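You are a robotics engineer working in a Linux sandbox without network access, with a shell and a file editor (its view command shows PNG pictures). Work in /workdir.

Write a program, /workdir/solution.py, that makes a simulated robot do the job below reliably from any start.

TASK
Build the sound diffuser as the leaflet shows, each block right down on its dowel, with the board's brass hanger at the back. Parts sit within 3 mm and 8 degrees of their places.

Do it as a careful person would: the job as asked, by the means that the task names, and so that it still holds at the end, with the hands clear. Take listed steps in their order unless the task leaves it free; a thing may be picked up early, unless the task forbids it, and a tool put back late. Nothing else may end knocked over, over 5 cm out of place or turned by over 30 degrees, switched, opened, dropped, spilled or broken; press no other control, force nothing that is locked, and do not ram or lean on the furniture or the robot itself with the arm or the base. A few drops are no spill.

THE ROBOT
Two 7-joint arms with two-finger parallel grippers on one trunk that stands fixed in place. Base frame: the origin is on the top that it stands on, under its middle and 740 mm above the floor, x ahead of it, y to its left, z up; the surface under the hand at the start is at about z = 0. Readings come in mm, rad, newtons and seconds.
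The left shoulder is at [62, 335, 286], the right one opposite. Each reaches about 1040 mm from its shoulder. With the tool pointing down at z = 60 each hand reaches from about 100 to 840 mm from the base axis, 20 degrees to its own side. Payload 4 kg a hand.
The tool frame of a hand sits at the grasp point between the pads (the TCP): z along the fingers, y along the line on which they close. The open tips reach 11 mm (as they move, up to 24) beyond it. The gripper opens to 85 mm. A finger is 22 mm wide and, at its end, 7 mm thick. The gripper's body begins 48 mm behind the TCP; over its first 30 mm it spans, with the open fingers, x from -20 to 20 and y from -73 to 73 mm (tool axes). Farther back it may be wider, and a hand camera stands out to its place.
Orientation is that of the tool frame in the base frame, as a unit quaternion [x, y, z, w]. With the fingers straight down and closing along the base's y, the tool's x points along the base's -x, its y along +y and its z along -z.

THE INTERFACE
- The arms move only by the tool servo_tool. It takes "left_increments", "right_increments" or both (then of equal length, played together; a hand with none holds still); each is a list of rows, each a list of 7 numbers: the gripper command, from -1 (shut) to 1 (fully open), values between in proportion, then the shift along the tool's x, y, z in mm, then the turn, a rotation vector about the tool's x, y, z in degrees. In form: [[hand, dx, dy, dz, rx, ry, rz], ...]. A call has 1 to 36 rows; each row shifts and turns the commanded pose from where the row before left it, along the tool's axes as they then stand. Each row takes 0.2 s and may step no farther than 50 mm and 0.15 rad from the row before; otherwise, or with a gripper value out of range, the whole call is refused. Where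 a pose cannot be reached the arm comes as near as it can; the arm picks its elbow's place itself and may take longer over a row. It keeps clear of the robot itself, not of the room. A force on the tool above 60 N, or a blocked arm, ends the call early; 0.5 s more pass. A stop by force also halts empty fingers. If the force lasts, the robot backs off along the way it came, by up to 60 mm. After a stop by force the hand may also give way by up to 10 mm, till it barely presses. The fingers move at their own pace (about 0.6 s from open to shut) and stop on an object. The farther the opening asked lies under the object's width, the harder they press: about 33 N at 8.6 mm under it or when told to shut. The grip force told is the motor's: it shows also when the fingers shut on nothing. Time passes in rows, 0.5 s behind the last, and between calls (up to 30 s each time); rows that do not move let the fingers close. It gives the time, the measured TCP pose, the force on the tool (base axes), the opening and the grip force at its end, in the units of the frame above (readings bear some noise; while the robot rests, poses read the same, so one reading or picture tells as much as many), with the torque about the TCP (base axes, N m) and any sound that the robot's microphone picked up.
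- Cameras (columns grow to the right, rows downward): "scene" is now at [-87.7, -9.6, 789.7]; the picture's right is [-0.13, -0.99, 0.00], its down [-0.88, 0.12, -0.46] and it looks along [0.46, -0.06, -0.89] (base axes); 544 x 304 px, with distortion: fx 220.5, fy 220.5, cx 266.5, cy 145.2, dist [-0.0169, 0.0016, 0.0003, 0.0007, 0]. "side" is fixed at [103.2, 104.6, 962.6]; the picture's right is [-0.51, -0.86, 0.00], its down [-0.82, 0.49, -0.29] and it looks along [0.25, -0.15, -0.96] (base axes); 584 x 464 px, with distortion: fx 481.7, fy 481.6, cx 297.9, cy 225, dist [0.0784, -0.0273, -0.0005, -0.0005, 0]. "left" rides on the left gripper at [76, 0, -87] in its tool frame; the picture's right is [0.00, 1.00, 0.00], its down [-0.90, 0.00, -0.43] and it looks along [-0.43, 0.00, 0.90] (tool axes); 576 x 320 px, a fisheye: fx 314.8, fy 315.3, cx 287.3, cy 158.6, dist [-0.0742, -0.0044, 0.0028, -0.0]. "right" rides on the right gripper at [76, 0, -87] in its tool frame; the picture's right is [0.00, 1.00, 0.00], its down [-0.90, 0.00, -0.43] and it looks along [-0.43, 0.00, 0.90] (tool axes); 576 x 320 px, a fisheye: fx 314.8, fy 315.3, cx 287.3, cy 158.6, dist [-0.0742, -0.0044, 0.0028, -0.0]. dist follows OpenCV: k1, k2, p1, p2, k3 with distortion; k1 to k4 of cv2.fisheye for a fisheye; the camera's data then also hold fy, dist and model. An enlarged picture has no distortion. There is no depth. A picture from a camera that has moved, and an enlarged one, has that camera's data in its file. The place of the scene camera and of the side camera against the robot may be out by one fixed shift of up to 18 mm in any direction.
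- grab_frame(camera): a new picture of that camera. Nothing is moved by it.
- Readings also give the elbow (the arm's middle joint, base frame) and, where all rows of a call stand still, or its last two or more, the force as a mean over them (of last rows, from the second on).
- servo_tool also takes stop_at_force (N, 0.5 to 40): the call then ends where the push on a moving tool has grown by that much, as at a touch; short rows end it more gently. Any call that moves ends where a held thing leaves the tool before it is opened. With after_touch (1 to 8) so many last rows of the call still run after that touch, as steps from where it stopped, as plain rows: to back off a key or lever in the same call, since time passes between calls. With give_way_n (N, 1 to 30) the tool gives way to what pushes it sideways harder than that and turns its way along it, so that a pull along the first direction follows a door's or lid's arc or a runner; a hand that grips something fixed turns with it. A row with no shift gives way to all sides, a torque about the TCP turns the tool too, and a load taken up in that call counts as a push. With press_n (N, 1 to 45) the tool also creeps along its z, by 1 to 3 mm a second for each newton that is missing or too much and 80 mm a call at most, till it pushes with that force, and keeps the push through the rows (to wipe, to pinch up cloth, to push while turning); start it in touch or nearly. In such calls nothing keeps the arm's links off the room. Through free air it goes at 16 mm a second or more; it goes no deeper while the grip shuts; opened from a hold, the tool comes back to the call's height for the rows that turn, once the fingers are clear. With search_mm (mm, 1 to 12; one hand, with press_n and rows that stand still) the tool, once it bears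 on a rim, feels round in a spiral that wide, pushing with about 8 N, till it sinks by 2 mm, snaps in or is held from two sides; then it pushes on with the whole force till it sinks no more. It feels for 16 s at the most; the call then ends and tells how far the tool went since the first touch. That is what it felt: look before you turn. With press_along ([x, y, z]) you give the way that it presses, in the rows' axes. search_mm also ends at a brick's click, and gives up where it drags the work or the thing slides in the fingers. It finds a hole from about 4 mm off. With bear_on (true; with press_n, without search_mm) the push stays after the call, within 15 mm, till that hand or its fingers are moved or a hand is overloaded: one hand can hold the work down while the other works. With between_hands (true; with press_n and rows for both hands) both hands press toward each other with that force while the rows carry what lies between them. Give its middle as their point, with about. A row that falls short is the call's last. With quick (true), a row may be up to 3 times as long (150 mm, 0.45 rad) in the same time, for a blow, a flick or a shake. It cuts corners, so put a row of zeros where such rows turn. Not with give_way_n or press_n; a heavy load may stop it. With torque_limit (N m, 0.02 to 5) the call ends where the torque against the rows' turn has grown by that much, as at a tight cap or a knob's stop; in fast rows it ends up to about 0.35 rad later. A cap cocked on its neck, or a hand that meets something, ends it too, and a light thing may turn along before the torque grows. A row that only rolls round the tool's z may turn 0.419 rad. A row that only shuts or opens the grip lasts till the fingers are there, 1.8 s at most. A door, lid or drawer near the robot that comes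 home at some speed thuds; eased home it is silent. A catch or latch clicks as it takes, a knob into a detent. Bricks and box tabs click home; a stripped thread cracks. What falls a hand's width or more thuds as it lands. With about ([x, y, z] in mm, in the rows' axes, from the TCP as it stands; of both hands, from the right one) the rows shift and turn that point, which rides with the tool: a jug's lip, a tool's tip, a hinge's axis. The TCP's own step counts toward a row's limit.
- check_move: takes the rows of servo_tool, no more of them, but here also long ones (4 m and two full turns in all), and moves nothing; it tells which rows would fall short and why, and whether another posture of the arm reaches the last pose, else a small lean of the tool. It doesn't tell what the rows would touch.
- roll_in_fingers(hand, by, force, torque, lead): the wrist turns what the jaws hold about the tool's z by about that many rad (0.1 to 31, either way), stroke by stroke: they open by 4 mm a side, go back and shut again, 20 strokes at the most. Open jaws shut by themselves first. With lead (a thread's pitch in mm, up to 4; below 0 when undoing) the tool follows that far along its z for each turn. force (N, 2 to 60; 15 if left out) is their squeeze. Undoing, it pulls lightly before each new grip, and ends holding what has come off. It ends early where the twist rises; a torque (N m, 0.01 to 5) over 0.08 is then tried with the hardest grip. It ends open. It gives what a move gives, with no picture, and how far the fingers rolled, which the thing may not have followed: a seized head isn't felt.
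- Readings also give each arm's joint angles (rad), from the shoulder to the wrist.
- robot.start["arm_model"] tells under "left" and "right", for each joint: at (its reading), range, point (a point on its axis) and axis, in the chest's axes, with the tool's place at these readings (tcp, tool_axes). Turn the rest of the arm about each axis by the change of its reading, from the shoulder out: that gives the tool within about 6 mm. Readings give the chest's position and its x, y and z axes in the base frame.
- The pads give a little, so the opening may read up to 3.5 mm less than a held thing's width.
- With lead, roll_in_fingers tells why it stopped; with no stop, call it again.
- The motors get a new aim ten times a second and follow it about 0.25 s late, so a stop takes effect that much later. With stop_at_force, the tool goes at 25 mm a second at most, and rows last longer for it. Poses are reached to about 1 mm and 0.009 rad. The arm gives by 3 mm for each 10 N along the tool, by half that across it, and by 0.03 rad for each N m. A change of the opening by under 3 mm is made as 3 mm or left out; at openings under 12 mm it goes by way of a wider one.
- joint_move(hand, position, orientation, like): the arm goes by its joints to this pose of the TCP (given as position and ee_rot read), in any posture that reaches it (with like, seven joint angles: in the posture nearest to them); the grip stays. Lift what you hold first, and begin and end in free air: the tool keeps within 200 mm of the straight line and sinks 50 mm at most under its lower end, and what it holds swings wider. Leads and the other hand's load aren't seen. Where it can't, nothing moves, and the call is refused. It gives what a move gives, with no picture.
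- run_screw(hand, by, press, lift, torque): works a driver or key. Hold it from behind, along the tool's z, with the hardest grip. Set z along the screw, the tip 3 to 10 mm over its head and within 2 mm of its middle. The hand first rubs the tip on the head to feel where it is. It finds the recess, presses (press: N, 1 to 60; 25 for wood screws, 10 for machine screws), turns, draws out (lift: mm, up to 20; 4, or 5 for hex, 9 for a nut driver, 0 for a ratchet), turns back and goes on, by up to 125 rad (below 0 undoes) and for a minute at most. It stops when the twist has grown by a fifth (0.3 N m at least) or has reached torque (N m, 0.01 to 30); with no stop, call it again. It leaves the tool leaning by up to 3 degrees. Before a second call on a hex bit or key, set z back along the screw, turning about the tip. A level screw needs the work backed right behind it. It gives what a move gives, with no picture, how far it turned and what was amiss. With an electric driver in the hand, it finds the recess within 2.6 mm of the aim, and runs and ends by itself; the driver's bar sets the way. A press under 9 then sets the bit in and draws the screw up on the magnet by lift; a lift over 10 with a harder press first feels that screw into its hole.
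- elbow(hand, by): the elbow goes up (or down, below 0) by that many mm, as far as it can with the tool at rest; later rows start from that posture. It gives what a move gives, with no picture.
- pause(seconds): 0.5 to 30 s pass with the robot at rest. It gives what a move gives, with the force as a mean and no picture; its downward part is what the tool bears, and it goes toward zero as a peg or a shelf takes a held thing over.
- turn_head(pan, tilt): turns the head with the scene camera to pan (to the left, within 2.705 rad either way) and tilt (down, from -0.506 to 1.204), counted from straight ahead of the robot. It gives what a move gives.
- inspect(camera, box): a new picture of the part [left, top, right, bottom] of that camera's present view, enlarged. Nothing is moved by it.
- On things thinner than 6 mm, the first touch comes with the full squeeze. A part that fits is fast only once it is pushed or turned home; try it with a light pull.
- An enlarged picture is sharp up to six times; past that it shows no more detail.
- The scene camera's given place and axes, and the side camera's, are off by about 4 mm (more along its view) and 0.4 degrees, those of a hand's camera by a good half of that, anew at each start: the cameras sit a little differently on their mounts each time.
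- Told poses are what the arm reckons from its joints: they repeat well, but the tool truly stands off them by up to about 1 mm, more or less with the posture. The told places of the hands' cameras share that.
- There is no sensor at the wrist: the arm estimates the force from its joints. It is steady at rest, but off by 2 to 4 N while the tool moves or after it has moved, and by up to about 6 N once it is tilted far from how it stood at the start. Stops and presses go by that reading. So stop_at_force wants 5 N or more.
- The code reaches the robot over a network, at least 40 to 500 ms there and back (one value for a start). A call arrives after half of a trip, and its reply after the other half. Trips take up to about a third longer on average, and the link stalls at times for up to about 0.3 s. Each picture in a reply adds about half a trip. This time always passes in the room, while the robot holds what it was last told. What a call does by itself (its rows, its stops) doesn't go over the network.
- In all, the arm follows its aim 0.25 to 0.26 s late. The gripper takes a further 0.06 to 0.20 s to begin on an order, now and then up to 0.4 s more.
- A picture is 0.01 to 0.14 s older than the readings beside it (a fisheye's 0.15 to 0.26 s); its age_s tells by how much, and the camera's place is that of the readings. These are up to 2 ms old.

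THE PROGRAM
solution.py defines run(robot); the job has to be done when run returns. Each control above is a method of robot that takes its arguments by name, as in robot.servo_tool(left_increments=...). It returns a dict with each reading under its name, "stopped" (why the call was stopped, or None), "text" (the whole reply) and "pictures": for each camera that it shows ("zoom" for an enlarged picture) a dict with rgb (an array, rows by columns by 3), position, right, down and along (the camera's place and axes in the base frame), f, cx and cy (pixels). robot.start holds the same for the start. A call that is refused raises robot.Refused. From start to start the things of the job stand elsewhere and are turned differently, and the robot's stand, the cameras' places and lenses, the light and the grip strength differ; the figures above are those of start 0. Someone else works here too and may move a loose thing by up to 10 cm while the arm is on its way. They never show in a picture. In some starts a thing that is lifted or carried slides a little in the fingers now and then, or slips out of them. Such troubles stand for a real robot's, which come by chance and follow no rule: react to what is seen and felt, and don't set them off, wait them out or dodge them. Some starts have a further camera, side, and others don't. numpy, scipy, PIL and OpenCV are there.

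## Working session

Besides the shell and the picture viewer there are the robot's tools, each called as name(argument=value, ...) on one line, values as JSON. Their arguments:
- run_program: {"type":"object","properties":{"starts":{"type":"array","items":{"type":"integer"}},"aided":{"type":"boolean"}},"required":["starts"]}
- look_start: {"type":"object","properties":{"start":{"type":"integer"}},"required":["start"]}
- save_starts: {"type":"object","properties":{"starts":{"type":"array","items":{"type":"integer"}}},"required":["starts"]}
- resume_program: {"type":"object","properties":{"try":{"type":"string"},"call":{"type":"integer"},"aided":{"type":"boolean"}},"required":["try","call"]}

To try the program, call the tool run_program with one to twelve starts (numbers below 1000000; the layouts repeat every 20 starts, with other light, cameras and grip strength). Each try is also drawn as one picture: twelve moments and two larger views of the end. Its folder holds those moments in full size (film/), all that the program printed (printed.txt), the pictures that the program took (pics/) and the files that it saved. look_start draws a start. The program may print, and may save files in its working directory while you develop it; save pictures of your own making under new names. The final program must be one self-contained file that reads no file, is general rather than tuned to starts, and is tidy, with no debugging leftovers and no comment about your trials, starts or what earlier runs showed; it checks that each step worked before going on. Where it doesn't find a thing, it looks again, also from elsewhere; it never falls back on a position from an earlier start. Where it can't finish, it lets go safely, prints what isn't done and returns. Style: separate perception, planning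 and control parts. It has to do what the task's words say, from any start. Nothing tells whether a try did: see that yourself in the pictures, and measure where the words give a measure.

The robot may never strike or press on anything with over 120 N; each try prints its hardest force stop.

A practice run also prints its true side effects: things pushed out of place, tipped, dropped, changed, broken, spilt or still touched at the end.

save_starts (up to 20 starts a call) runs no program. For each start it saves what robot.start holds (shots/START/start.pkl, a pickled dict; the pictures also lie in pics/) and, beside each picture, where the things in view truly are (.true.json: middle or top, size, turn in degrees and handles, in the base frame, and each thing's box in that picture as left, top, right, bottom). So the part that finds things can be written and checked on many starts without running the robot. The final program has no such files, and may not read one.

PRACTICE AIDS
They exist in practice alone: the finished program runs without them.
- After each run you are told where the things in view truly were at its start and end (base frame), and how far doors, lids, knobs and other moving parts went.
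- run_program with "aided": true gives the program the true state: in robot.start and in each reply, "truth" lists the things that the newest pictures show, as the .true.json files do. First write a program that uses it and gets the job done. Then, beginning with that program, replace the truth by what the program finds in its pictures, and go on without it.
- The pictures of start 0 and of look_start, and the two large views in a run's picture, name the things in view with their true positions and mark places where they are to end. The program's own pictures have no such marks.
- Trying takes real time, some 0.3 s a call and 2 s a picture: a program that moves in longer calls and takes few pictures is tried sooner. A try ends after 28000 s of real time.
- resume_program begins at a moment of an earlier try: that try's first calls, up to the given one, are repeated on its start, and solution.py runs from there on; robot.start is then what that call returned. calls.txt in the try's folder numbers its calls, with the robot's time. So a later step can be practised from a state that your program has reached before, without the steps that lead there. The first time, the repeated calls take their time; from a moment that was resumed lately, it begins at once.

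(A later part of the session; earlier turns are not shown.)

```bash
cd /workdir && wc -l src/*.py && cat src/a_geometry.py && cat build.sh dev.py drop.py
```

```text
  277 src/a_geometry.py
  746 src/b_perception.py
  384 src/c_planning.py
  138 src/d_control.py
  432 src/e_job.py
 1977 total
"""Builds the sound diffuser that the leaflet shows.

The file has five parts: geometry, perception, planning, control and the job itself.
Lengths are in mm and angles in rad, in the robot's base frame unless a name says otherwise.
A pose is a 4 x 4 matrix.
"""
import functools
import itertools
from collections import Counter
from dataclasses import dataclass

import cv2
import numpy as np
from scipy import ndimage
from scipy.optimize import least_squares, linear_sum_assignment
from scipy.spatial.distance import cdist
from scipy.spatial.transform import Rotation

# ======================================================================================
# Geometry
# ======================================================================================

KINDS = ("cream", "orange", "teal", "black")            # in the order of the leaflet's steps
HEIGHT = dict(zip(KINDS, (30.0, 55.0, 80.0, 105.0)))
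WIDTH = 38.0

# The board's frame lies on the table under its middle, with x toward the hanger.
BOARD_SIZE = np.array([190.0, 230.0, 18.0])
BOARD_TOP = BOARD_SIZE[2]
DOWEL_TOP = 31.0
DOWEL_RADIUS = 4.0
DOWEL_PITCH = 40.0
HANGER_X = 107.5
ROWS, COLUMNS = 4, 5
CELLS = [(row, column) for row in range(ROWS) for column in range(COLUMNS)]

QUARTER = np.pi / 2
OTHER = {"left": "right", "right": "left"}


def wrap(angle, period=2 * np.pi):
    return (angle + period / 2) % period - period / 2


def unit(v):
    return v / np.maximum(np.linalg.norm(v, axis=-1, keepdims=True), 1e-9)


def shift(x=0.0, y=0.0, z=0.0):
    pose = np.eye(4)
    pose[:3, 3] = x, y, z
    return pose


def turn(axis, angle):
    i, j = {"x": (1, 2), "y": (2, 0), "z": (0, 1)}[axis]
    pose = np.eye(4)
    pose[i, i] = pose[j, j] = np.cos(angle)
    pose[j, i] = np.sin(angle)
    pose[i, j] = -pose[j, i]
    return pose


def make_pose(position, rotation):
    pose = shift(*position)
    pose[:3, :3] = rotation
    return pose


def planar(x, y, yaw, z=0.0):
    return shift(x, y, z) @ turn("z", yaw)


def nudges(steps):
    """Poses from rows of (shift, rotation vector)."""
    steps = np.atleast_2d(steps)
    poses = np.tile(np.eye(4), (len(steps), 1, 1))
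    poses[:, :3, 3] = steps[:, :3]
    poses[:, :3, :3] = Rotation.from_rotvec(steps[:, 3:]).as_matrix()
    return poses


def inverse(pose):
    return make_pose(-pose[:3, :3].T @ pose[:3, 3], pose[:3, :3].T)


def apply(pose, points):
    return np.asarray(points, float) @ pose[:3, :3].T + pose[:3, 3]


def yaw_of(pose):
    return np.arctan2(pose[1, 0], pose[0, 0])


def gap(a, b):
    """Distance and angle between two poses."""
    cosine = (np.trace(a[:3, :3].T @ b[:3, :3]) - 1) / 2
    return np.linalg.norm(a[:3, 3] - b[:3, 3]), np.arccos(np.clip(cosine, -1, 1))


def raised(pose, by):
    return shift(z=by) @ pose


def at_height(pose, z):
    return raised(pose, z - pose[2, 3])


def above(pose, lowest):
    return at_height(pose, max(pose[2, 3], lowest))


def tool_down(x, y, z, heading):
    """The tool pointing down, with its camera standing out toward `heading`."""
    return planar(x, y, heading, z) @ turn("x", np.pi)


def cell_xy(cell):
    """A dowel's place on the board; row 0 is at the hanger, column 0 on the leaflet's left."""
    return DOWEL_PITCH * (np.array([ROWS - 1, COLUMNS - 1]) / 2 - cell)


QUARTER_TURNS = [turn("z", k * QUARTER) for k in range(4)]
END_OVER_END = turn("x", np.pi)
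CORNER_SIGNS = np.array(list(itertools.product((-1.0, 1.0), repeat=3)))


@dataclass(eq=False)
class Box:
    pose: np.ndarray
    half: np.ndarray

    @staticmethod
    def between(low, high):
        low, high = np.array(low, float), np.array(high, float)
        return Box(shift(*(low + high) / 2), np.abs(high - low) / 2)

    @staticmethod
    def along(start, end, half_x, half_y):
        """A bar from start to end, with its own x as near to the frame's x as it can be."""
        start, end = np.array(start, float), np.array(end, float)
        z = unit(end - start)
        y = unit(np.cross(z, [1.0, 1e-6, 0.0]))
        return Box(make_pose((start + end) / 2, np.c_[np.cross(y, z), y, z]),
                   np.array([half_x, half_y, np.linalg.norm(end - start) / 2]))

    def moved(self, pose):
        return Box(pose @ self.pose, self.half)

    def corners(self):
        return apply(self.pose, CORNER_SIGNS * self.half)

    def distance(self, points):
        """Signed distance of points from the surface."""
        beyond = np.abs((points - self.pose[:3, 3]) @ self.pose[:3, :3]) - self.half
        return np.linalg.norm(np.maximum(beyond, 0), axis=-1) + np.minimum(beyond.max(axis=-1), 0)

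    def surface(self, spacing):
        axes = [np.linspace(-h, h, int(np.ceil(2 * h / spacing)) + 1) for h in self.half]
        grid = np.stack(np.meshgrid(*axes), axis=-1).reshape(-1, 3)
        return apply(self.pose, grid[(np.abs(grid) > self.half - 1e-6).any(axis=1)])


@dataclass(eq=False)
class Block:
    """A block's frame is at its middle, with z along it and away from the hole."""
    kind: str
    pose: np.ndarray
    match: float = 0.0          # how well it fitted the picture that placed it
    grain: float = np.inf       # mm per pixel in that picture
    sure: bool = True           # False while it is only presumed to stand upright

    @property
    def box(self):
        return Box(self.pose, np.array([WIDTH, WIDTH, HEIGHT[self.kind]]) / 2)

    @property
    def xy(self):
        return self.pose[:2, 3]

    @property
    def top(self):
        return self.box.corners()[:, 2].max()

    @property
    def standing(self):
        """Whether it stands on the table with the hole down."""
        return self.pose[2, 2] > 0.99 and self.pose[2, 3] < HEIGHT[self.kind] / 2 + 4


def seat(cell, kind):
    """Where a block belongs, in the board's frame."""
    return shift(*cell_xy(cell), BOARD_TOP + HEIGHT[kind] / 2)


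def board_box(pose, top=BOARD_TOP):
    return Box(pose @ shift(z=top / 2), np.r_[BOARD_SIZE[:2], top] / 2)


def fingertip(opening):
    """How far the tips reach beyond the TCP."""
    return np.interp(opening, [0, 38, 48, 60, 85], [23.9, 22.6, 21.2, 18.8, 10.8])


def hand_boxes(opening):
    """The gripper with its fittings, in the tool's frame."""
    tip, y = fingertip(opening), opening / 2
    boxes = [Box.between([-20, -27, -105], [20, 27, -49]),
             Box.between([64, -14, -118], [101, 14, -88]),
             Box.between([-55, -19, -122], [-30, 19, -85]),
             Box.between([25, -48, -172], [76, 48, -138])]
    for s in (1, -1):
        boxes += [Box.between([-11, s * y, tip - 38], [11, s * (y + 7.5), tip]),
                  Box.between([-8, s * (y + 7), tip - 38], [8, s * (y + 14), tip - 6]),
                  Box.between([-14, s * (y + 1), tip - 56], [14, s * (y + 17), tip - 37]),
                  Box.between([-13, s * (y + 15), tip - 58], [13, s * (y + 33), tip - 43]),
                  Box.along([0, s * (y + 26), tip - 50], [0, s * 63, -84], 14, 8),
                  Box.along([0, s * (y + 8), tip - 45], [0, s * 13, -80], 19, 6)]
    return boxes


class Kinematics:
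    """An arm as a chain of turns about z and y, taken from the robot's own arm model."""

    AXES = "zyzyzyz"

    def __init__(self, model, chest):
        chain, points, axes = shift(*chest), [], []
        for point, axis, reading in zip(model["point"], model["axis"], model["at"]):
            points.append(apply(chain, point))
            axes.append(chain[:3, :3] @ axis)
            undo = nudges(np.r_[0, 0, 0, -reading * unit(np.array(axis))])[0]
            chain = chain @ shift(*point) @ undo @ inverse(shift(*point))
        self.signs = np.array([np.sign(a["xyz".index(n)]) for a, n in zip(axes, self.AXES)])
        self.limits = np.array(model["range"])
        self.shoulder = np.r_[points[0][:2], points[1][2]]
        self.upper = points[3][2] - points[1][2]
        self.fore = points[5][2] - points[3][2]
        self.hand = apply(chain, model["tcp"])[2] - points[5][2]

    def forward(self, joints):
        """The elbow, the wrist and the tool's pose."""
        t = [turn(axis, angle) for axis, angle in zip(self.AXES, joints * self.signs)]
        elbow = shift(*self.shoulder) @ t[0] @ t[1] @ t[2] @ shift(z=self.upper)
        wrist = elbow @ t[3] @ t[4] @ shift(z=self.fore)
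        tool = wrist @ t[5] @ t[6] @ shift(z=self.hand) @ turn("z", np.pi)
        return elbow[:3, 3], wrist[:3, 3], tool

    def posture(self, tool, margin=0.04):
        """Joint angles with the elbow straight up, or None where the pose is out of reach."""
        wrist = tool[:3, 3] - self.hand * tool[:3, 2] - self.shoulder
        cosine = (wrist @ wrist - self.upper ** 2 - self.fore ** 2) / (2 * self.upper * self.fore)
        if not -1 < cosine < 0.94:
            return None
        bend = np.arccos(cosine)
        azimuth = np.arctan2(wrist[1], wrist[0])
        lean = (np.arctan2(np.hypot(*wrist[:2]), wrist[2])
                - np.arctan2(self.fore * np.sin(bend), self.upper + self.fore * cosine))
        rest = (turn("z", azimuth) @ turn("y", lean + bend)).T @ tool @ turn("z", np.pi)
        flip = 1.0 if rest[0, 2] >= 0 else -1.0
        joints = self.signs * [azimuth, lean, 0.0, bend,
                               np.arctan2(flip * rest[1, 2], flip * rest[0, 2]),
                               flip * np.arccos(np.clip(rest[2, 2], -1, 1)),
                               np.arctan2(flip * rest[2, 1], -flip * rest[2, 0])]
        inside = (joints > self.limits[:, 0] + margin) & (joints < self.limits[:, 1] - margin)
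        return joints if inside.all() else None

    def links(self, joints):
        """The arm without its fingers, as (start, end, radius)."""
        elbow, wrist, tool = self.forward(joints)
        flange = apply(tool, [0, 0, -185])
        return [(self.shoulder * [1, 1, 0], self.shoulder - [0, 0, 70], 50.0),
                (self.shoulder - [0, 0, 20], self.shoulder + [0, 0, 10], 68.0),
                (self.shoulder, elbow, 56.0), (elbow, wrist, 50.0), (wrist, flange, 44.0),
                (flange, apply(tool, [0, 0, -125]), 39.0)]


#!/bin/bash
cd /workdir; cat src/[a-e]_*.py > sol.py
if [ "$1" = dev ]; then cat sol.py dev.py $2 > solution.py; elif [ "$1" = final ]; then cp sol.py solution.py; fi


# ---------------- development hooks
import time as _time, traceback as _tb, pickle as _pk, os as _os
np.set_printoptions(precision=1, suppress=True, linewidth=200)
_S = {'n': 0, 'pic': 0, 't0': _time.time()}
def _log(*a):
    with open('log.txt', 'a') as f: print(*a, file=f)
def _p6(T): return np.r_[T[:3, 3], np.degrees(Rotation.from_matrix(T[:3, :3]).as_rotvec())]
def _hook(cls, name, after):
    old = getattr(cls, name) if cls else globals()[name]
    def new(*a, **k):
        r = old(*a, **k)
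        try: after(r, *a, **k)
        except Exception: _log(_tb.format_exc())
        return r
    setattr(cls, name, new) if cls else globals().__setitem__(name, new)
def _call(r, self, control, **k):
    _S['n'] += 1; R = self.readings
    side = k.get('hand') or ('left' if 'left_increments' in k else 'right')
    _log('  #%d %.0fs %s %s' % (_S['n'], R['time_s'], control[:5], side[0]), np.array(R[side + '_position']), 'F', np.array(R[side + '_ft_force']), 'w', R[side + '_opening'],
         *[x for x in ('stop_at_force', 'search_mm') if x in k], (r or '')[:110], *[l for l in R['text'].split('\n') if 'sound' in l or 'heard' in l or 'first touch' in l])
_hook(Body, 'call', _call)
def _look(v, self, camera, window=None):
    _S['n'] += 1; _S['pic'] += 1; site = _S['job'].site
    _log('  #%d look %s pic %d' % (_S['n'], camera, _S['pic']))
    _pk.dump(dict(png=cv2.imencode('.png', v.rgb.astype(np.uint8))[1], camera=camera, f=v.f, centre=v.centre, told=v.told, pose=v.pose,
                  robot=[(b.pose, b.half) for b in v.robot_boxes], board=site.board, seated=dict(site.seated), plan=site.plan, wall=site.wall, low=site.low, high=site.high,
                  loose=[(b.kind, b.pose, b.match, b.grain) for b in site.loose], tools={s: a.pose for s, a in self.arms.items()}, truth=_S.get('truth')), open('view%03d.pkl' % _S['pic'], 'wb'))
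_hook(Body, 'look', _look)
_hook(Body, 'face_table', lambda *a: _S.__setitem__('n', _S['n'] + 1))
_hook(Job, 'choose', lambda t, *a, **k: _log('NEXT', t and (t.block.kind, t.side, t.block.pose[:3, 3], t.cell or t.goal[:3, 3], 'cost %.1f lean %.0f' % (t.cost, np.degrees(np.arccos(np.clip(-t.grasp[2, 2], -1, 1)))), t.opening)))
_hook(Site, 'scrutinise', lambda r, self, views, xy: _log('    SCRUT', xy, len(views), 'lack', [self.lacking(k) for k in KINDS], 'seated', len(self.seated), *[(b.kind, b.pose[:3, 3], np.round(b.pose[:3, 2] * 100), '%.2f' % b.match) for b in self.loose if not b.standing]))
def _sits(r, self, cell, b):
    off = inverse(self.seated_block(cell).pose) @ b.pose
    if np.linalg.norm(off[:3, 3]) < 20: _log('    sits', cell, r, 'm%.2f' % b.match, _p6(off)[[0, 1, 2, 5]])
_hook(Site, 'sits_in', _sits)
_hook(Job, 'push_home', lambda r, self, arm, home: _log('    push', r, _p6(arm.pose @ inverse(home))[3:], (arm.pose - home)[:3, 3]))
_hook(None, 'held_pose', lambda h, view, block, tool, *a: _log('    held m%.2f' % h.match, _p6(make_pose(block.pose[:3, 3], tool[:3, :3]) @ np.eye(4) * 0 + inverse(make_pose(block.pose[:3, 3], tool[:3, :3])) @ h.pose @ inverse(block.pose) @ make_pose(block.pose[:3, 3], tool[:3, :3]))))
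_hook(None, 'fit_board', lambda r, *a, **k: _S.setdefault('bm', []).append('%.2f' % r[1]))
_hook(Site, 'refit_board', lambda r, self, *a: _log('    board', r, *_S.pop('bm')[-6:], _p6(self.board)[[0, 1, 5]]))
_hook(Site, 'take_in', lambda r, self, view, *a, **k: _log('    loose', [len(self.blocks(k)) for k in KINDS], 'lack', [self.lacking(k) for k in KINDS], 'wall', self.wall, 'weak', [(b.kind, b.xy, round(b.match, 2)) for b in self.loose if b.match < .5]))
_oinit = Setback.__init__
def _sinit(self, *a): _log('!!!', type(self).__name__, *a); Exception.__init__(self, *a)
Setback.__init__ = _sinit; Stuck.__init__ = _sinit
_hook(Job, '__init__', lambda r, self, robot: _S.__setitem__('job', self))
_run = run
def run(robot):
    import builtins
    globals()['print'] = lambda *a, **k: builtins.print(*a, **k) if k else (_log('PRINT', *a), 'diffuser' in a[0] or 'CRASH' in a[0]) [1] and builtins.print(*a)
    ins = robot.inspect
    class R:
        def __getattr__(self, n): return getattr(robot, n)
        def inspect(self, **k):
            r = ins(**k); _S['truth'] = r.get('truth'); return r
    try: _run(R())
    except Exception: _log(_tb.format_exc()); print('CRASH', _tb.format_exc()[-300:])
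    _log('END real %.0f cpu %.0f' % (_time.time() - _S['t0'], _time.process_time()))
_rng = np.random.default_rng(int(_time.time() * 1000) % 100000 + _os.getpid())
_when = {k: _rng.integers(0, 4) for k in KINDS}
_oins = Job.insert
def _ins(self, arm, cell, goal):
    k = arm.load.kind; _when[k] -= 1
    if _when[k] != -1: return _oins(self, arm, cell, goal)
    over = self.mover.aloft(arm, self.site.board @ goal @ inverse(arm.load.pose)); f = _rng.uniform(.1, 1)
    self.mover.go(arm.side, arm.kinematics.forward(arm.kinematics.posture(arm.pose, 0) * (1 - f) + f * arm.kinematics.posture(over))[2])
    _log('DROP', k, f); arm.open(47); arm.shut(); self.check_load(arm)
Job.insert = _ins
```

```bash
cd /workdir && sed -n 1,480p src/b_perception.py
```

```text
# ======================================================================================
# Perception
# ======================================================================================

FAR = 1e5


def soft(x):
    return 1 / (1 + np.exp(-np.clip(x, -30, 30)))


def lookup(image, uv, smooth=True):
    uv = np.clip(uv, -1e4, 1e4).astype(np.float32)
    mode = cv2.INTER_LINEAR if smooth else cv2.INTER_NEAREST
    return cv2.remap(image, uv[..., 0], uv[..., 1], mode)


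def local_mean(image, weight, reach):
    small = cv2.resize(np.dstack([image * weight, weight]), None, fx=0.125, fy=0.125,
                       interpolation=cv2.INTER_AREA)
    total, share = cv2.split(cv2.GaussianBlur(small, (0, 0), reach / 8))
    return cv2.resize(total / (share + 1e-9), image.shape[::-1])


class View:
    """An enlarged picture with its camera, and the maps that are read from it."""

    def __init__(self, picture, camera, mount_error, robot_boxes):
        self.camera = camera
        self.rgb = picture["rgb"].astype(np.float32)
        self.size = np.array(self.rgb.shape[1::-1])
        self.f = picture["f"]
        self.centre = np.array([picture["cx"], picture["cy"]]) - 0.5
        axes = np.c_[picture["right"], picture["down"], picture["along"]]
        self.told = make_pose(picture["position"], Rotation.from_matrix(axes).as_matrix())
        self.robot_boxes = robot_boxes
        self._edges = {}
        self._read_colours()
        self.correct(mount_error)

    def correct(self, mount_error):
        self.pose = self.told @ mount_error
        self.eye = self.pose[:3, 3]
        self._patches = {}
        self._robot_depth = np.full(self.rgb.shape[:2], FAR, np.float32)
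        self._robot_depth = cv2.erode(self.depth(self.robot_boxes), np.ones((7, 7), np.uint8))

    def _read_colours(self):
        red, green, blue = cv2.split(np.log(cv2.GaussianBlur(self.rgb, (0, 0), 0.9) + 8))
        warm, yellow = red - green, green - blue
        light = green - np.percentile(green, 70)
        teal = soft((0.5 * yellow - warm - 0.13) / 0.03)
        orange = soft((warm - 0.2 * yellow - 0.36) / 0.025)
        black = soft((-0.1 - light - 1.5 * (warm + yellow)) / 0.1) * (1 - teal)
        plain = (1 - teal) * (1 - orange) * (1 - black)
        pale = light + 1.7 * warm - 3.8 * yellow
        wood = plain * soft((light + 0.55) / 0.05)
        reach = 35 * self.f / self.told[2, 3]
        cream = np.zeros_like(wood)
        for _ in range(3):
            cream = soft((pale - local_mean(pale, wood * (1 - cream), reach) - 0.3) / 0.05)
        self.colour = {"cream": cream * wood, "orange": orange, "teal": teal, "black": black}
        self.brass = soft((yellow - 0.5) / 0.05) * soft((yellow - 1.6 * warm - 0.12) / 0.04)
        self.light = light

    def edges(self, blur):
        """The structure tensor of the colours, measured against the local brightness."""
        if blur not in self._edges:
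            level = cv2.GaussianBlur(self.rgb.mean(axis=2), (0, 0), 10)[..., None] + 25
            smooth = cv2.GaussianBlur(self.rgb, (0, 0), blur)
            gx, gy = (cv2.Sobel(smooth, -1, *d) * (blur + 0.5) / (8 * level) for d in ((1, 0), (0, 1)))
            self._edges[blur] = np.dstack([(gx * gx - gy * gy).sum(2), 2 * (gx * gy).sum(2)])
        return self._edges[blur]

    def pixels(self, local):
        return self.centre + self.f * local[..., :2] / np.maximum(local[..., 2:], 1.0)

    def project(self, points):
        return self.pixels(apply(inverse(self.pose), points))

    def grain(self, point):
        return np.linalg.norm(point - self.eye) / self.f

    def depth(self, boxes):
        """A depth picture of the robot and these boxes."""
        depth = self._robot_depth.copy()
        for box in boxes:
            key = box.pose.tobytes() + box.half.tobytes()
            if key not in self._patches:
                self._patches[key] = self._render(box.moved(inverse(self.pose)))
            window, patch = self._patches[key]
            depth[window] = np.minimum(depth[window], patch)
        return depth

    def _render(self, box):
        points = box.corners()
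        if points[:, 2].min() < 5:
            points = box.surface(25)
            points = points[points[:, 2] > 5]
        uv = self.pixels(points) if len(points) else np.full((1, 2), -FAR)
        u0, v0 = np.clip(uv.min(axis=0), 0, self.size).astype(int)
        u1, v1 = np.clip(uv.max(axis=0) + 2, 0, self.size).astype(int)
        u, v = np.meshgrid(np.arange(u0, u1) - self.centre[0], np.arange(v0, v1) - self.centre[1])
        rays = np.stack([u / self.f, v / self.f, np.ones_like(u)], axis=-1) @ box.pose[:3, :3]
        rays[rays == 0] = 1e-9
        middle, spread = -inverse(box.pose)[:3, 3] / rays, box.half / np.abs(rays)
        near, far = (middle - spread).max(axis=-1), (middle + spread).min(axis=-1)
        return np.s_[v0:v1, u0:u1], np.where((0 < near) & (near < far), near, FAR).astype(np.float32)

    def sees(self, local, depth):
        """Which points, given in the camera's frame, nothing in the depth picture hides."""
        return lookup(depth, self.pixels(local), smooth=False) > np.maximum(local[..., 2] - 5, 1)


class Ground:
    """A grid over the part of the table that the arms reach."""
    STEP = 3.0
    XS, YS = np.arange(-20.0, 600.0, STEP), np.arange(-840.0, 520.0, STEP)
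    XY = np.stack(np.meshgrid(XS, YS, indexing="ij"), axis=-1)

    @classmethod
    def warp(cls, view, image, z):
        """The image as it falls on the level z."""
        return lookup(image, view.project(np.dstack([cls.XY, np.full(cls.XY.shape[:2], z)])))


@dataclass
class Outline:
    """Points on a thing's edges, with their direction and the two faces that meet there."""
    point: np.ndarray
    tangent: np.ndarray
    face_a: np.ndarray
    face_b: np.ndarray

    @staticmethod
    def of_box(box, spacing=7.0):
        rows = []
        for k, (i, j) in enumerate(((1, 2), (2, 0), (0, 1))):
            axis, reach = np.eye(3), box.half[k] - 4
            for a, b in itertools.product((-1, 1), repeat=2):
                for t in np.linspace(-reach, reach, int(np.sqrt(60 * reach) / spacing) + 1):
                    point = (a * axis[i] + b * axis[j]) * (box.half - 0.25) + t * axis[k]
                    rows.append([point, axis[k], a * axis[i], b * axis[j]])
        parts = np.array(rows).transpose(1, 0, 2) @ box.pose[:3, :3].T
        return Outline(parts[0] + box.pose[:3, 3], *parts[1:])

    @staticmethod
    def of_dowel(xy):
        angles = np.arange(12) * np.pi / 6
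        out = np.c_[np.cos(angles), np.sin(angles), np.zeros(12)]
        up = np.tile([0.0, 0.0, 1.0], (12, 1))
        rim = np.r_[xy, DOWEL_TOP - 0.7] + (DOWEL_RADIUS - 0.2) * out
        return Outline(rim, np.cross(up, out), up, out)

    @staticmethod
    def join(outlines):
        return Outline(*(np.vstack(parts) for parts in zip(*(vars(o).values() for o in outlines))))

    def only(self, keep):
        return Outline(*(part[keep] for part in vars(self).values()))

    def trace(self, view, poses, depth, blur):
        """For each pose and point: edge strength, faces toward the camera, and whether in sight."""
        local = (inverse(view.pose) @ poses).astype(np.float32)
        point, tangent, face_a, face_b = (part.astype(np.float32) @ local[:, :3, :3].transpose(0, 2, 1)
                                          for part in vars(self).values())
        point += local[:, None, :3, 3]
        facing = ((face_a * point).sum(-1) < 0).astype(int) + ((face_b * point).sum(-1) < 0)
        uv = view.pixels(point)
        run = unit(view.pixels(point + tangent) - uv)
        tensor = lookup(view.edges(blur), uv)
        across = (tensor[..., 0] * (run[..., 1] ** 2 - run[..., 0] ** 2)
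                  - 2 * tensor[..., 1] * run[..., 0] * run[..., 1])
        contrast = np.sqrt(np.maximum(across, 0))
        in_sight = view.sees(point, depth)
        outside = view.pixels(point + 2.5 * (face_a + face_b))
        return contrast / (contrast + 0.06), facing, in_sight, outside


class BlockModel:
    """Tells how well a block of one kind, at given poses, explains a picture."""

    def __init__(self, kind):
        self.kind = kind
        box = Block(kind, np.eye(4)).box
        self.outline = Outline.of_box(box)
        spots = list(itertools.product((-0.7, 0.0, 0.7), repeat=2))
        faces = list(itertools.product(range(3), (-1.0, 1.0)))
        self.spots = np.array([np.roll([s, *spot], k) for k, s in faces for spot in spots]) * box.half
        self.normals = np.array([s * np.eye(3)[k] for k, s in faces for _ in spots])

    def rate(self, view, poses, depth, blur=1.0):
        """The match, the share of its faces that has its colour, and the share in sight."""
        if len(poses) > 2000:
            return np.hstack([self.rate(view, part, depth, blur) for part in np.array_split(poses, 2)])
        colour = view.colour[self.kind]
        strength, facing, in_sight, outside = self.outline.trace(view, poses, depth, blur)
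        edge = weighted_mean(strength, (facing > 0) & in_sight)
        unexplained = lookup(depth, outside, smooth=False) >= FAR
        spill = weighted_mean(lookup(colour, outside) * unexplained, (facing == 1) & in_sight)

        local = inverse(view.pose) @ poses
        to_camera = local[:, :3, :3].transpose(0, 2, 1)
        spots = self.spots @ to_camera + local[:, None, :3, 3]
        area = np.maximum(-(self.normals @ to_camera * unit(spots)).sum(-1), 0)
        if self.kind == "cream":      # its shaded sides have the colour of the table
            area = area * (poses[:, 2, :3] @ self.normals.T > 0.55)
        uv = view.pixels(spots)
        open_to_view = view.sees(spots, depth)
        fill = weighted_mean(lookup(colour, uv), area * open_to_view)
        seen = np.minimum(weighted_mean(open_to_view, area), weighted_mean(in_sight, facing > 0))
        return np.array([edge + 0.5 * (fill - 1) - 0.25 * spill, fill, seen])

    def score(self, view, poses, depth, blur):
        match, _, seen = self.rate(view, poses, depth, blur)
        return (match - 0.2) * np.sqrt(seen)


MODELS = {kind: BlockModel(kind) for kind in KINDS}


def weighted_mean(values, weights):
    return (values * weights).sum(axis=-1) / np.maximum(weights.sum(axis=-1), 1e-6)


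def blur_for(step, grain):
    return 1.0 if step < 1.6 * grain else 2.0 if step < 4 * grain else 4.0


# Which of x, y, z and the turns about them a fit may change.
ON_TABLE = (0, 1, 5)
LEVEL = (0, 1, 2, 5)
SLIDING = (0, 1, 2)
SWINGING = (0, 1, 2, 4)
ANYHOW = (0, 1, 2, 3, 4, 5)


def climb(score, pose, free, step, grain, lever=25.0, axes=np.eye(3), finest=0.12):
    """Improves a pose by ever smaller shifts and turns along `axes`; a turn's step is step / lever."""
    levels = (-2, -1, 0, 1, 2) if len(free) <= 3 else (-1, 0, 1)
    pattern = np.zeros((len(levels) ** len(free), 6))
    pattern[:, free] = list(itertools.product(levels, repeat=len(free)))
    pattern = pattern[np.argsort(np.abs(pattern).sum(axis=1), kind="stable")]
    if free == ANYHOW:
        pattern = pattern[np.abs(pattern).sum(axis=1) <= 2]
    for _ in range(6 * len(free)):
        frame = make_pose(pose[:3, 3], axes)
        poses = frame @ nudges(pattern * np.repeat([step, step / lever], 3)) @ inverse(frame) @ pose
        best = np.argmax(score(poses, blur_for(step, grain)))
        pose = poses[best]
        if np.abs(pattern[best]).max() < levels[-1]:
            step /= 2.2
        if step < finest:
            break
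    return pose


def refit_block(view, block, depth, step=1.5):
    """The block fitted anew from where it is thought to be, its fill and its share in sight."""
    model, grain = MODELS[block.kind], view.grain(block.pose[:3, 3])
    pose = climb(lambda poses, blur: model.score(view, poses, depth, blur),
                 block.pose, ON_TABLE, step, grain)
    match, fill, seen = model.rate(view, pose[None], depth)[:, 0]
    return Block(block.kind, pose, match, grain / max(seen, 0.01) ** 2), fill, seen


def overlap(box, others):
    """How deep a box reaches into any of the others."""
    points = np.vstack([box.surface(12), box.pose[:3, 3]])
    return max((-other.distance(points).min() for other in others), default=-FAR)


def standing_poses(view, kind, depth, solids, area):
    """Poses on the table at which the block's upper face would fall on its colour."""
    top = HEIGHT[kind]
    fill = cv2.blur(Ground.warp(view, view.colour[kind], top), (9, 9))
    fresh = view.colour[kind] * (depth >= FAR)
    news = sum(cv2.blur(Ground.warp(view, fresh, z), (9, 9)) for z in (top, top / 2, 0))
    xy = Ground.XY[(fill > 0.6) & (news > 0.6)]
    middles = np.c_[xy, np.full(len(xy), 10.0)]
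    keep = area.distance(middles) < 0
    for solid in solids:
        keep &= solid.distance(middles) > 15
    rests = [planar(0, 0, yaw, top / 2) for yaw in np.arange(8) * QUARTER / 8]
    poses = np.tile(rests, (keep.sum(), 1, 1))
    poses[:, :2, 3] = np.repeat(xy[keep], len(rests), axis=0)
    return poses


def find_blocks(view, kind, most, solids, area):
    """Up to `most` blocks of a kind standing on the table, besides the solids that are known."""
    model, found = MODELS[kind], []
    depth = view.depth(solids)
    poses = standing_poses(view, kind, depth, solids, area)
    if not len(poses):
        return found
    scores = model.score(view, poses, depth, blur_for(Ground.STEP, view.grain(poses[0, :3, 3])))
    fits = []
    while len(fits) < 2 * most + 3 and scores.max() > 0.05:
        start = poses[np.argmax(scores)]
        scores[(np.linalg.norm(poses[:, :2, 3] - start[:2, 3], axis=1) < 22)
               & (np.abs(poses[:, 2, 2] - start[2, 2]) < 0.5)] = -1
        fits.append(refit_block(view, Block(kind, start), depth))
    for block, fill, seen in sorted(fits, key=lambda fit: -fit[0].match):
        known = solids + [other.box for other in found]
        if len(found) == most or block.match < 0.47 or fill < 0.65 or seen < 0.6:
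            continue
        covered = lookup(view.depth(known), view.project(block.box.surface(10))[None], False) < FAR
        if overlap(block.box, known) < 4 and covered.mean() < 0.7:
            found.append(block)
    return found


def held_pose(view, block, tool):
    """Fits a block that is held, and so can only have slid or swung between the pads."""
    outline, depth = MODELS[block.kind].outline, view.depth([])
    grain = view.grain(block.pose[:3, 3])

    def match(poses, blur):
        strength, facing, in_sight, _ = outline.trace(view, poses, depth, blur)
        return weighted_mean(np.sqrt(strength), (facing > 0) & in_sight)

    def score(poses, blur):
        moved = np.linalg.norm(poses[:, :3, 3] - block.pose[:3, 3], axis=1)
        swung = np.linalg.norm(poses[:, :3, 2] - block.pose[:3, 2], axis=1) > 1e-3
        return match(poses, blur) - 0.015 * np.log1p(moved) - 0.05 * swung

    fits = [climb(score, block.pose, SLIDING, 0.4, grain, axes=tool[:3, :3])]
    for free, swings in ((SLIDING, [0]), (SWINGING, np.radians(np.arange(-28.5, 30, 3)))):
        slides = [(x, 0, z, 0, swing, 0) for x in np.arange(-18, 19, 1.5)
                  for z in np.arange(-6, 17, 1.5) for swing in swings]
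        poses = tool @ nudges(slides) @ inverse(tool) @ block.pose
        fits += [climb(score, pose, free, 0.8, grain, 40.0, tool[:3, :3])
                 for pose in poses[np.argsort(-score(poses, 2.0))[:3]]]
    fits = np.array(fits)
    pose = fits[np.argmax(score(fits, 1.0) + score(fits, 2.0))]
    return Block(block.kind, pose, match(pose[None], 1.0)[0], grain)


class Scrutiny:
    """Fits a block of one kind, however it lies, to several pictures at once."""

    GOOD = 0.45

    def __init__(self, views, kind, solids):
        self.kind, self.solids = kind, solids
        self.pictures = [(view, view.depth(solids)) for view in views]

    def rate(self, poses, blur=1.0):
        """The match, and in how many pictures' worth it is seen."""
        rates = np.array([MODELS[self.kind].rate(view, poses, depth, blur) for view, depth in self.pictures])
        return weighted_mean(rates[:, 0].T, rates[:, 2].T), rates[:, 2].sum(axis=0)

    def score(self, poses, blur):
        match, seen = self.rate(poses, blur)
        lowest = poses[:, 2, 3] - np.abs(poses[:, 2, :3]) @ Block(self.kind, np.eye(4)).box.half
        return (match + 0.5) * seen / (seen + 0.15) + 0.02 * np.minimum(lowest + 1, 0)

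    def fit(self, pose, free, step):
        """The best block near a pose, and in how many pictures' worth it is seen."""
        grain = min(view.grain(pose[:3, 3]) for view, _ in self.pictures)
        pose = climb(self.score, pose, free, step, grain, finest=0.2)
        match, seen = self.rate(pose[None])
        return Block(self.kind, pose, match[0], grain), seen[0]

    def seeds(self, xy, explained):
        """Points near xy that have the kind's colour from all sides, other than by known blocks."""
        across, up = np.arange(-168.0, 169.0, 7.0), np.arange(10.0, 165.0, 7.0)
        grid = np.stack(np.meshgrid(xy[0] + across, xy[1] + across, up), axis=-1)
        points = grid.reshape(len(across), -1, 3)
        seen, coloured, fresh = np.zeros((3,) + points.shape[:2])
        for view, depth in self.pictures:
            local = apply(inverse(view.pose), points)
            in_sight, uv = view.sees(local, depth), view.pixels(local)
            colour = in_sight * lookup(view.colour[self.kind], uv)
            seen += in_sight
            coloured += colour
            fresh += colour * (lookup(view.depth(explained), uv, smooth=False) >= FAR)
        solid = (coloured > np.maximum(0.72 * seen, 1.4)) * np.minimum(fresh, 1)
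        bulk, seeds = ndimage.uniform_filter(solid.reshape(grid.shape[:3]), 5), []
        while len(seeds) < 3 and bulk.max() > 0.06:
            seeds.append(grid.reshape(-1, 3)[bulk.argmax()])
            bulk[np.linalg.norm(grid - seeds[-1], axis=-1) < 45] = 0
        return seeds

    def find(self, xy, explained):
        """The block that best accounts for unexplained colour near xy; or None."""
        random, count, fits = np.random.default_rng(0), 4500, []
        for seed in self.seeds(xy, explained):
            angles = random.uniform(0, np.pi, (count, 3)) * [2, 0.5, 0.5]
            angles[::4, 1:], angles[1::4, 1:] = (0, 0), (QUARTER, 0)
            poses = nudges(np.c_[seed + random.normal(0, 7, (count, 3)),
                                 Rotation.from_euler("ZYZ", angles).as_rotvec()])
            poses[:, :3, 3] += poses[:, :3, 2] * random.normal(0, HEIGHT[self.kind] / 6, (count, 1))
            fits += [self.fit(pose, ANYHOW, 4.0) for pose in poses[np.argsort(-self.score(poses, 4.0))[:8]]]
        blocks = [block for block, seen in fits
                  if seen > 0.9 and block.match > self.GOOD and overlap(block.box, self.solids) < 5]
        return self.settle(max(blocks, key=lambda block: block.match)) if blocks else None

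    def settle(self, block):
        """Squares a block that rests flat on the table, and turns its frame away from the hole."""
        up = np.argmax(np.abs(block.pose[2, :3]))
        axis = block.pose[:3, up] * np.sign(block.pose[2, up])
        if axis[2] > 0.99 and abs(block.pose[2, 3] - block.box.half[up]) < 4:
            square = Rotation.from_rotvec(np.cross(axis, [0, 0, 1])).as_matrix() @ block.pose[:3, :3]
            block, _ = self.fit(make_pose(np.r_[block.xy, block.box.half[up]], square), ON_TABLE, 1.0)
        turned = Block(block.kind, block.pose @ END_OVER_END, block.match, block.grain)
        votes = [hole_vote(view, block, depth) - hole_vote(view, turned, depth) for view, depth in self.pictures]
        return turned if sum(votes) > 0.01 * block.pose[2, 2] else block


def hole_vote(view, block, depth):
    """Up to 1 where a hole shows in the block's upper end, down to -1 where that end is plain."""
    angles = np.arange(16) * np.pi / 8
    rings = np.array([[(r * np.cos(a), r * np.sin(a), HEIGHT[block.kind] / 2) for a in angles]
                      for r in (1.5, 3.0, 9.0, 11.0)])
    to_camera = inverse(view.pose) @ block.pose
    local = apply(to_camera, rings)
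    facing = -to_camera[:3, 2] @ unit(local[0, 0])
    if facing < 0.2 or not view.sees(local, depth).all():
        return 0.0
    light = lookup(view.light, view.pixels(local))
    darker = np.percentile(light[2:], 25) - np.percentile(light[:2], 25)
    return facing ** 2 * np.clip(darker / 0.12 - 1, -1, 1)


def dowel_map(view):
    """Small bright spots on the level of the dowels' tops."""
    size = DOWEL_RADIUS / view.grain(np.r_[view.eye[:2] + view.pose[:2, 2] * view.eye[2], 0])
    spots = cv2.morphologyEx(cv2.GaussianBlur(view.light, (0, 0), 0.4 * size), cv2.MORPH_TOPHAT,
                             np.ones((2 * int(1.8 * size) + 1,) * 2, np.uint8))
    spots = cv2.GaussianBlur(Ground.warp(view, spots, DOWEL_TOP), (0, 0), 0.6)
    ring = cv2.circle(np.zeros((9, 9), np.uint8), (4, 4), 4, 1)
    return np.tanh(np.maximum(spots - cv2.dilate(spots, ring), 0) / 0.2)


def search_board(view, seated):
    """The board's rough pose from its grid of dowels and seated blocks."""
    maps = {kind: cv2.blur(Ground.warp(view, view.colour[kind], BOARD_TOP + HEIGHT[kind]), (11, 11))
            for kind in set(seated.values())}
    maps[None] = dowel_map(view)
    margin, (nx, ny) = 40, maps[None].shape
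    maps = {kind: np.pad(image, margin) for kind, image in maps.items()}
    best, best_total = None, -FAR
    for yaw in np.radians(np.arange(0, 360 if seated else 180, 1.5)):
        total = np.zeros((nx, ny), np.float32)
        for cell in CELLS:
            i, j = margin + np.round(turn("z", yaw)[:2, :2] @ cell_xy(cell) / Ground.STEP).astype(int)
            total += maps[seated.get(cell)][i:i + nx, j:j + ny]
        if total.max() > best_total:
            best, best_total = planar(*Ground.XY.reshape(-1, 2)[total.argmax()], yaw), total.max()
    return best


def fit_board(view, pose, seated, solids, free=ON_TABLE):
    """Fits the board by its rim, its bare dowels and its blocks; gives the pose and the match."""
    parts = [Block(kind, seat(cell, kind)).box for cell, kind in seated.items()]
    rim = Outline.of_box(board_box(np.eye(4)), spacing=3.5)
    outline = Outline.join([rim.only(rim.point[:, 2] > BOARD_TOP - 1)]
                           + [Outline.of_box(part) for part in parts]
                           + [Outline.of_dowel(cell_xy(cell)) for cell in CELLS if cell not in seated])
    whole = view.depth(solids + [part.moved(pose) for part in parts])
    _, facing, in_sight, _ = outline.trace(view, pose[None], whole, 1.0)
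    outline = outline.only((facing[0] > 0) & in_sight[0])
    if len(outline.point) < 60:
        return pose, 0.0

    def score(poses, blur):
        return outline.trace(view, poses, whole, blur)[0].mean(axis=1)

    grain = view.grain(pose[:3, 3])
    fits = np.array([climb(score, pose, free, step, grain, 90.0, finest=0.06) for step in (0.6, 3.0)])
    scores = score(fits, 1.0)
    return fits[scores.argmax()], scores.max()


def locate_board(view, seated, solids, free=ON_TABLE):
    """Finds the board anywhere in the picture; gives the pose and the match."""
    rough = search_board(view, seated)
    slips = [shift(DOWEL_PITCH * i, DOWEL_PITCH * j) for i, j in ((0, 0), (1, 0), (-1, 0), (0, 1), (0, -1))]
```

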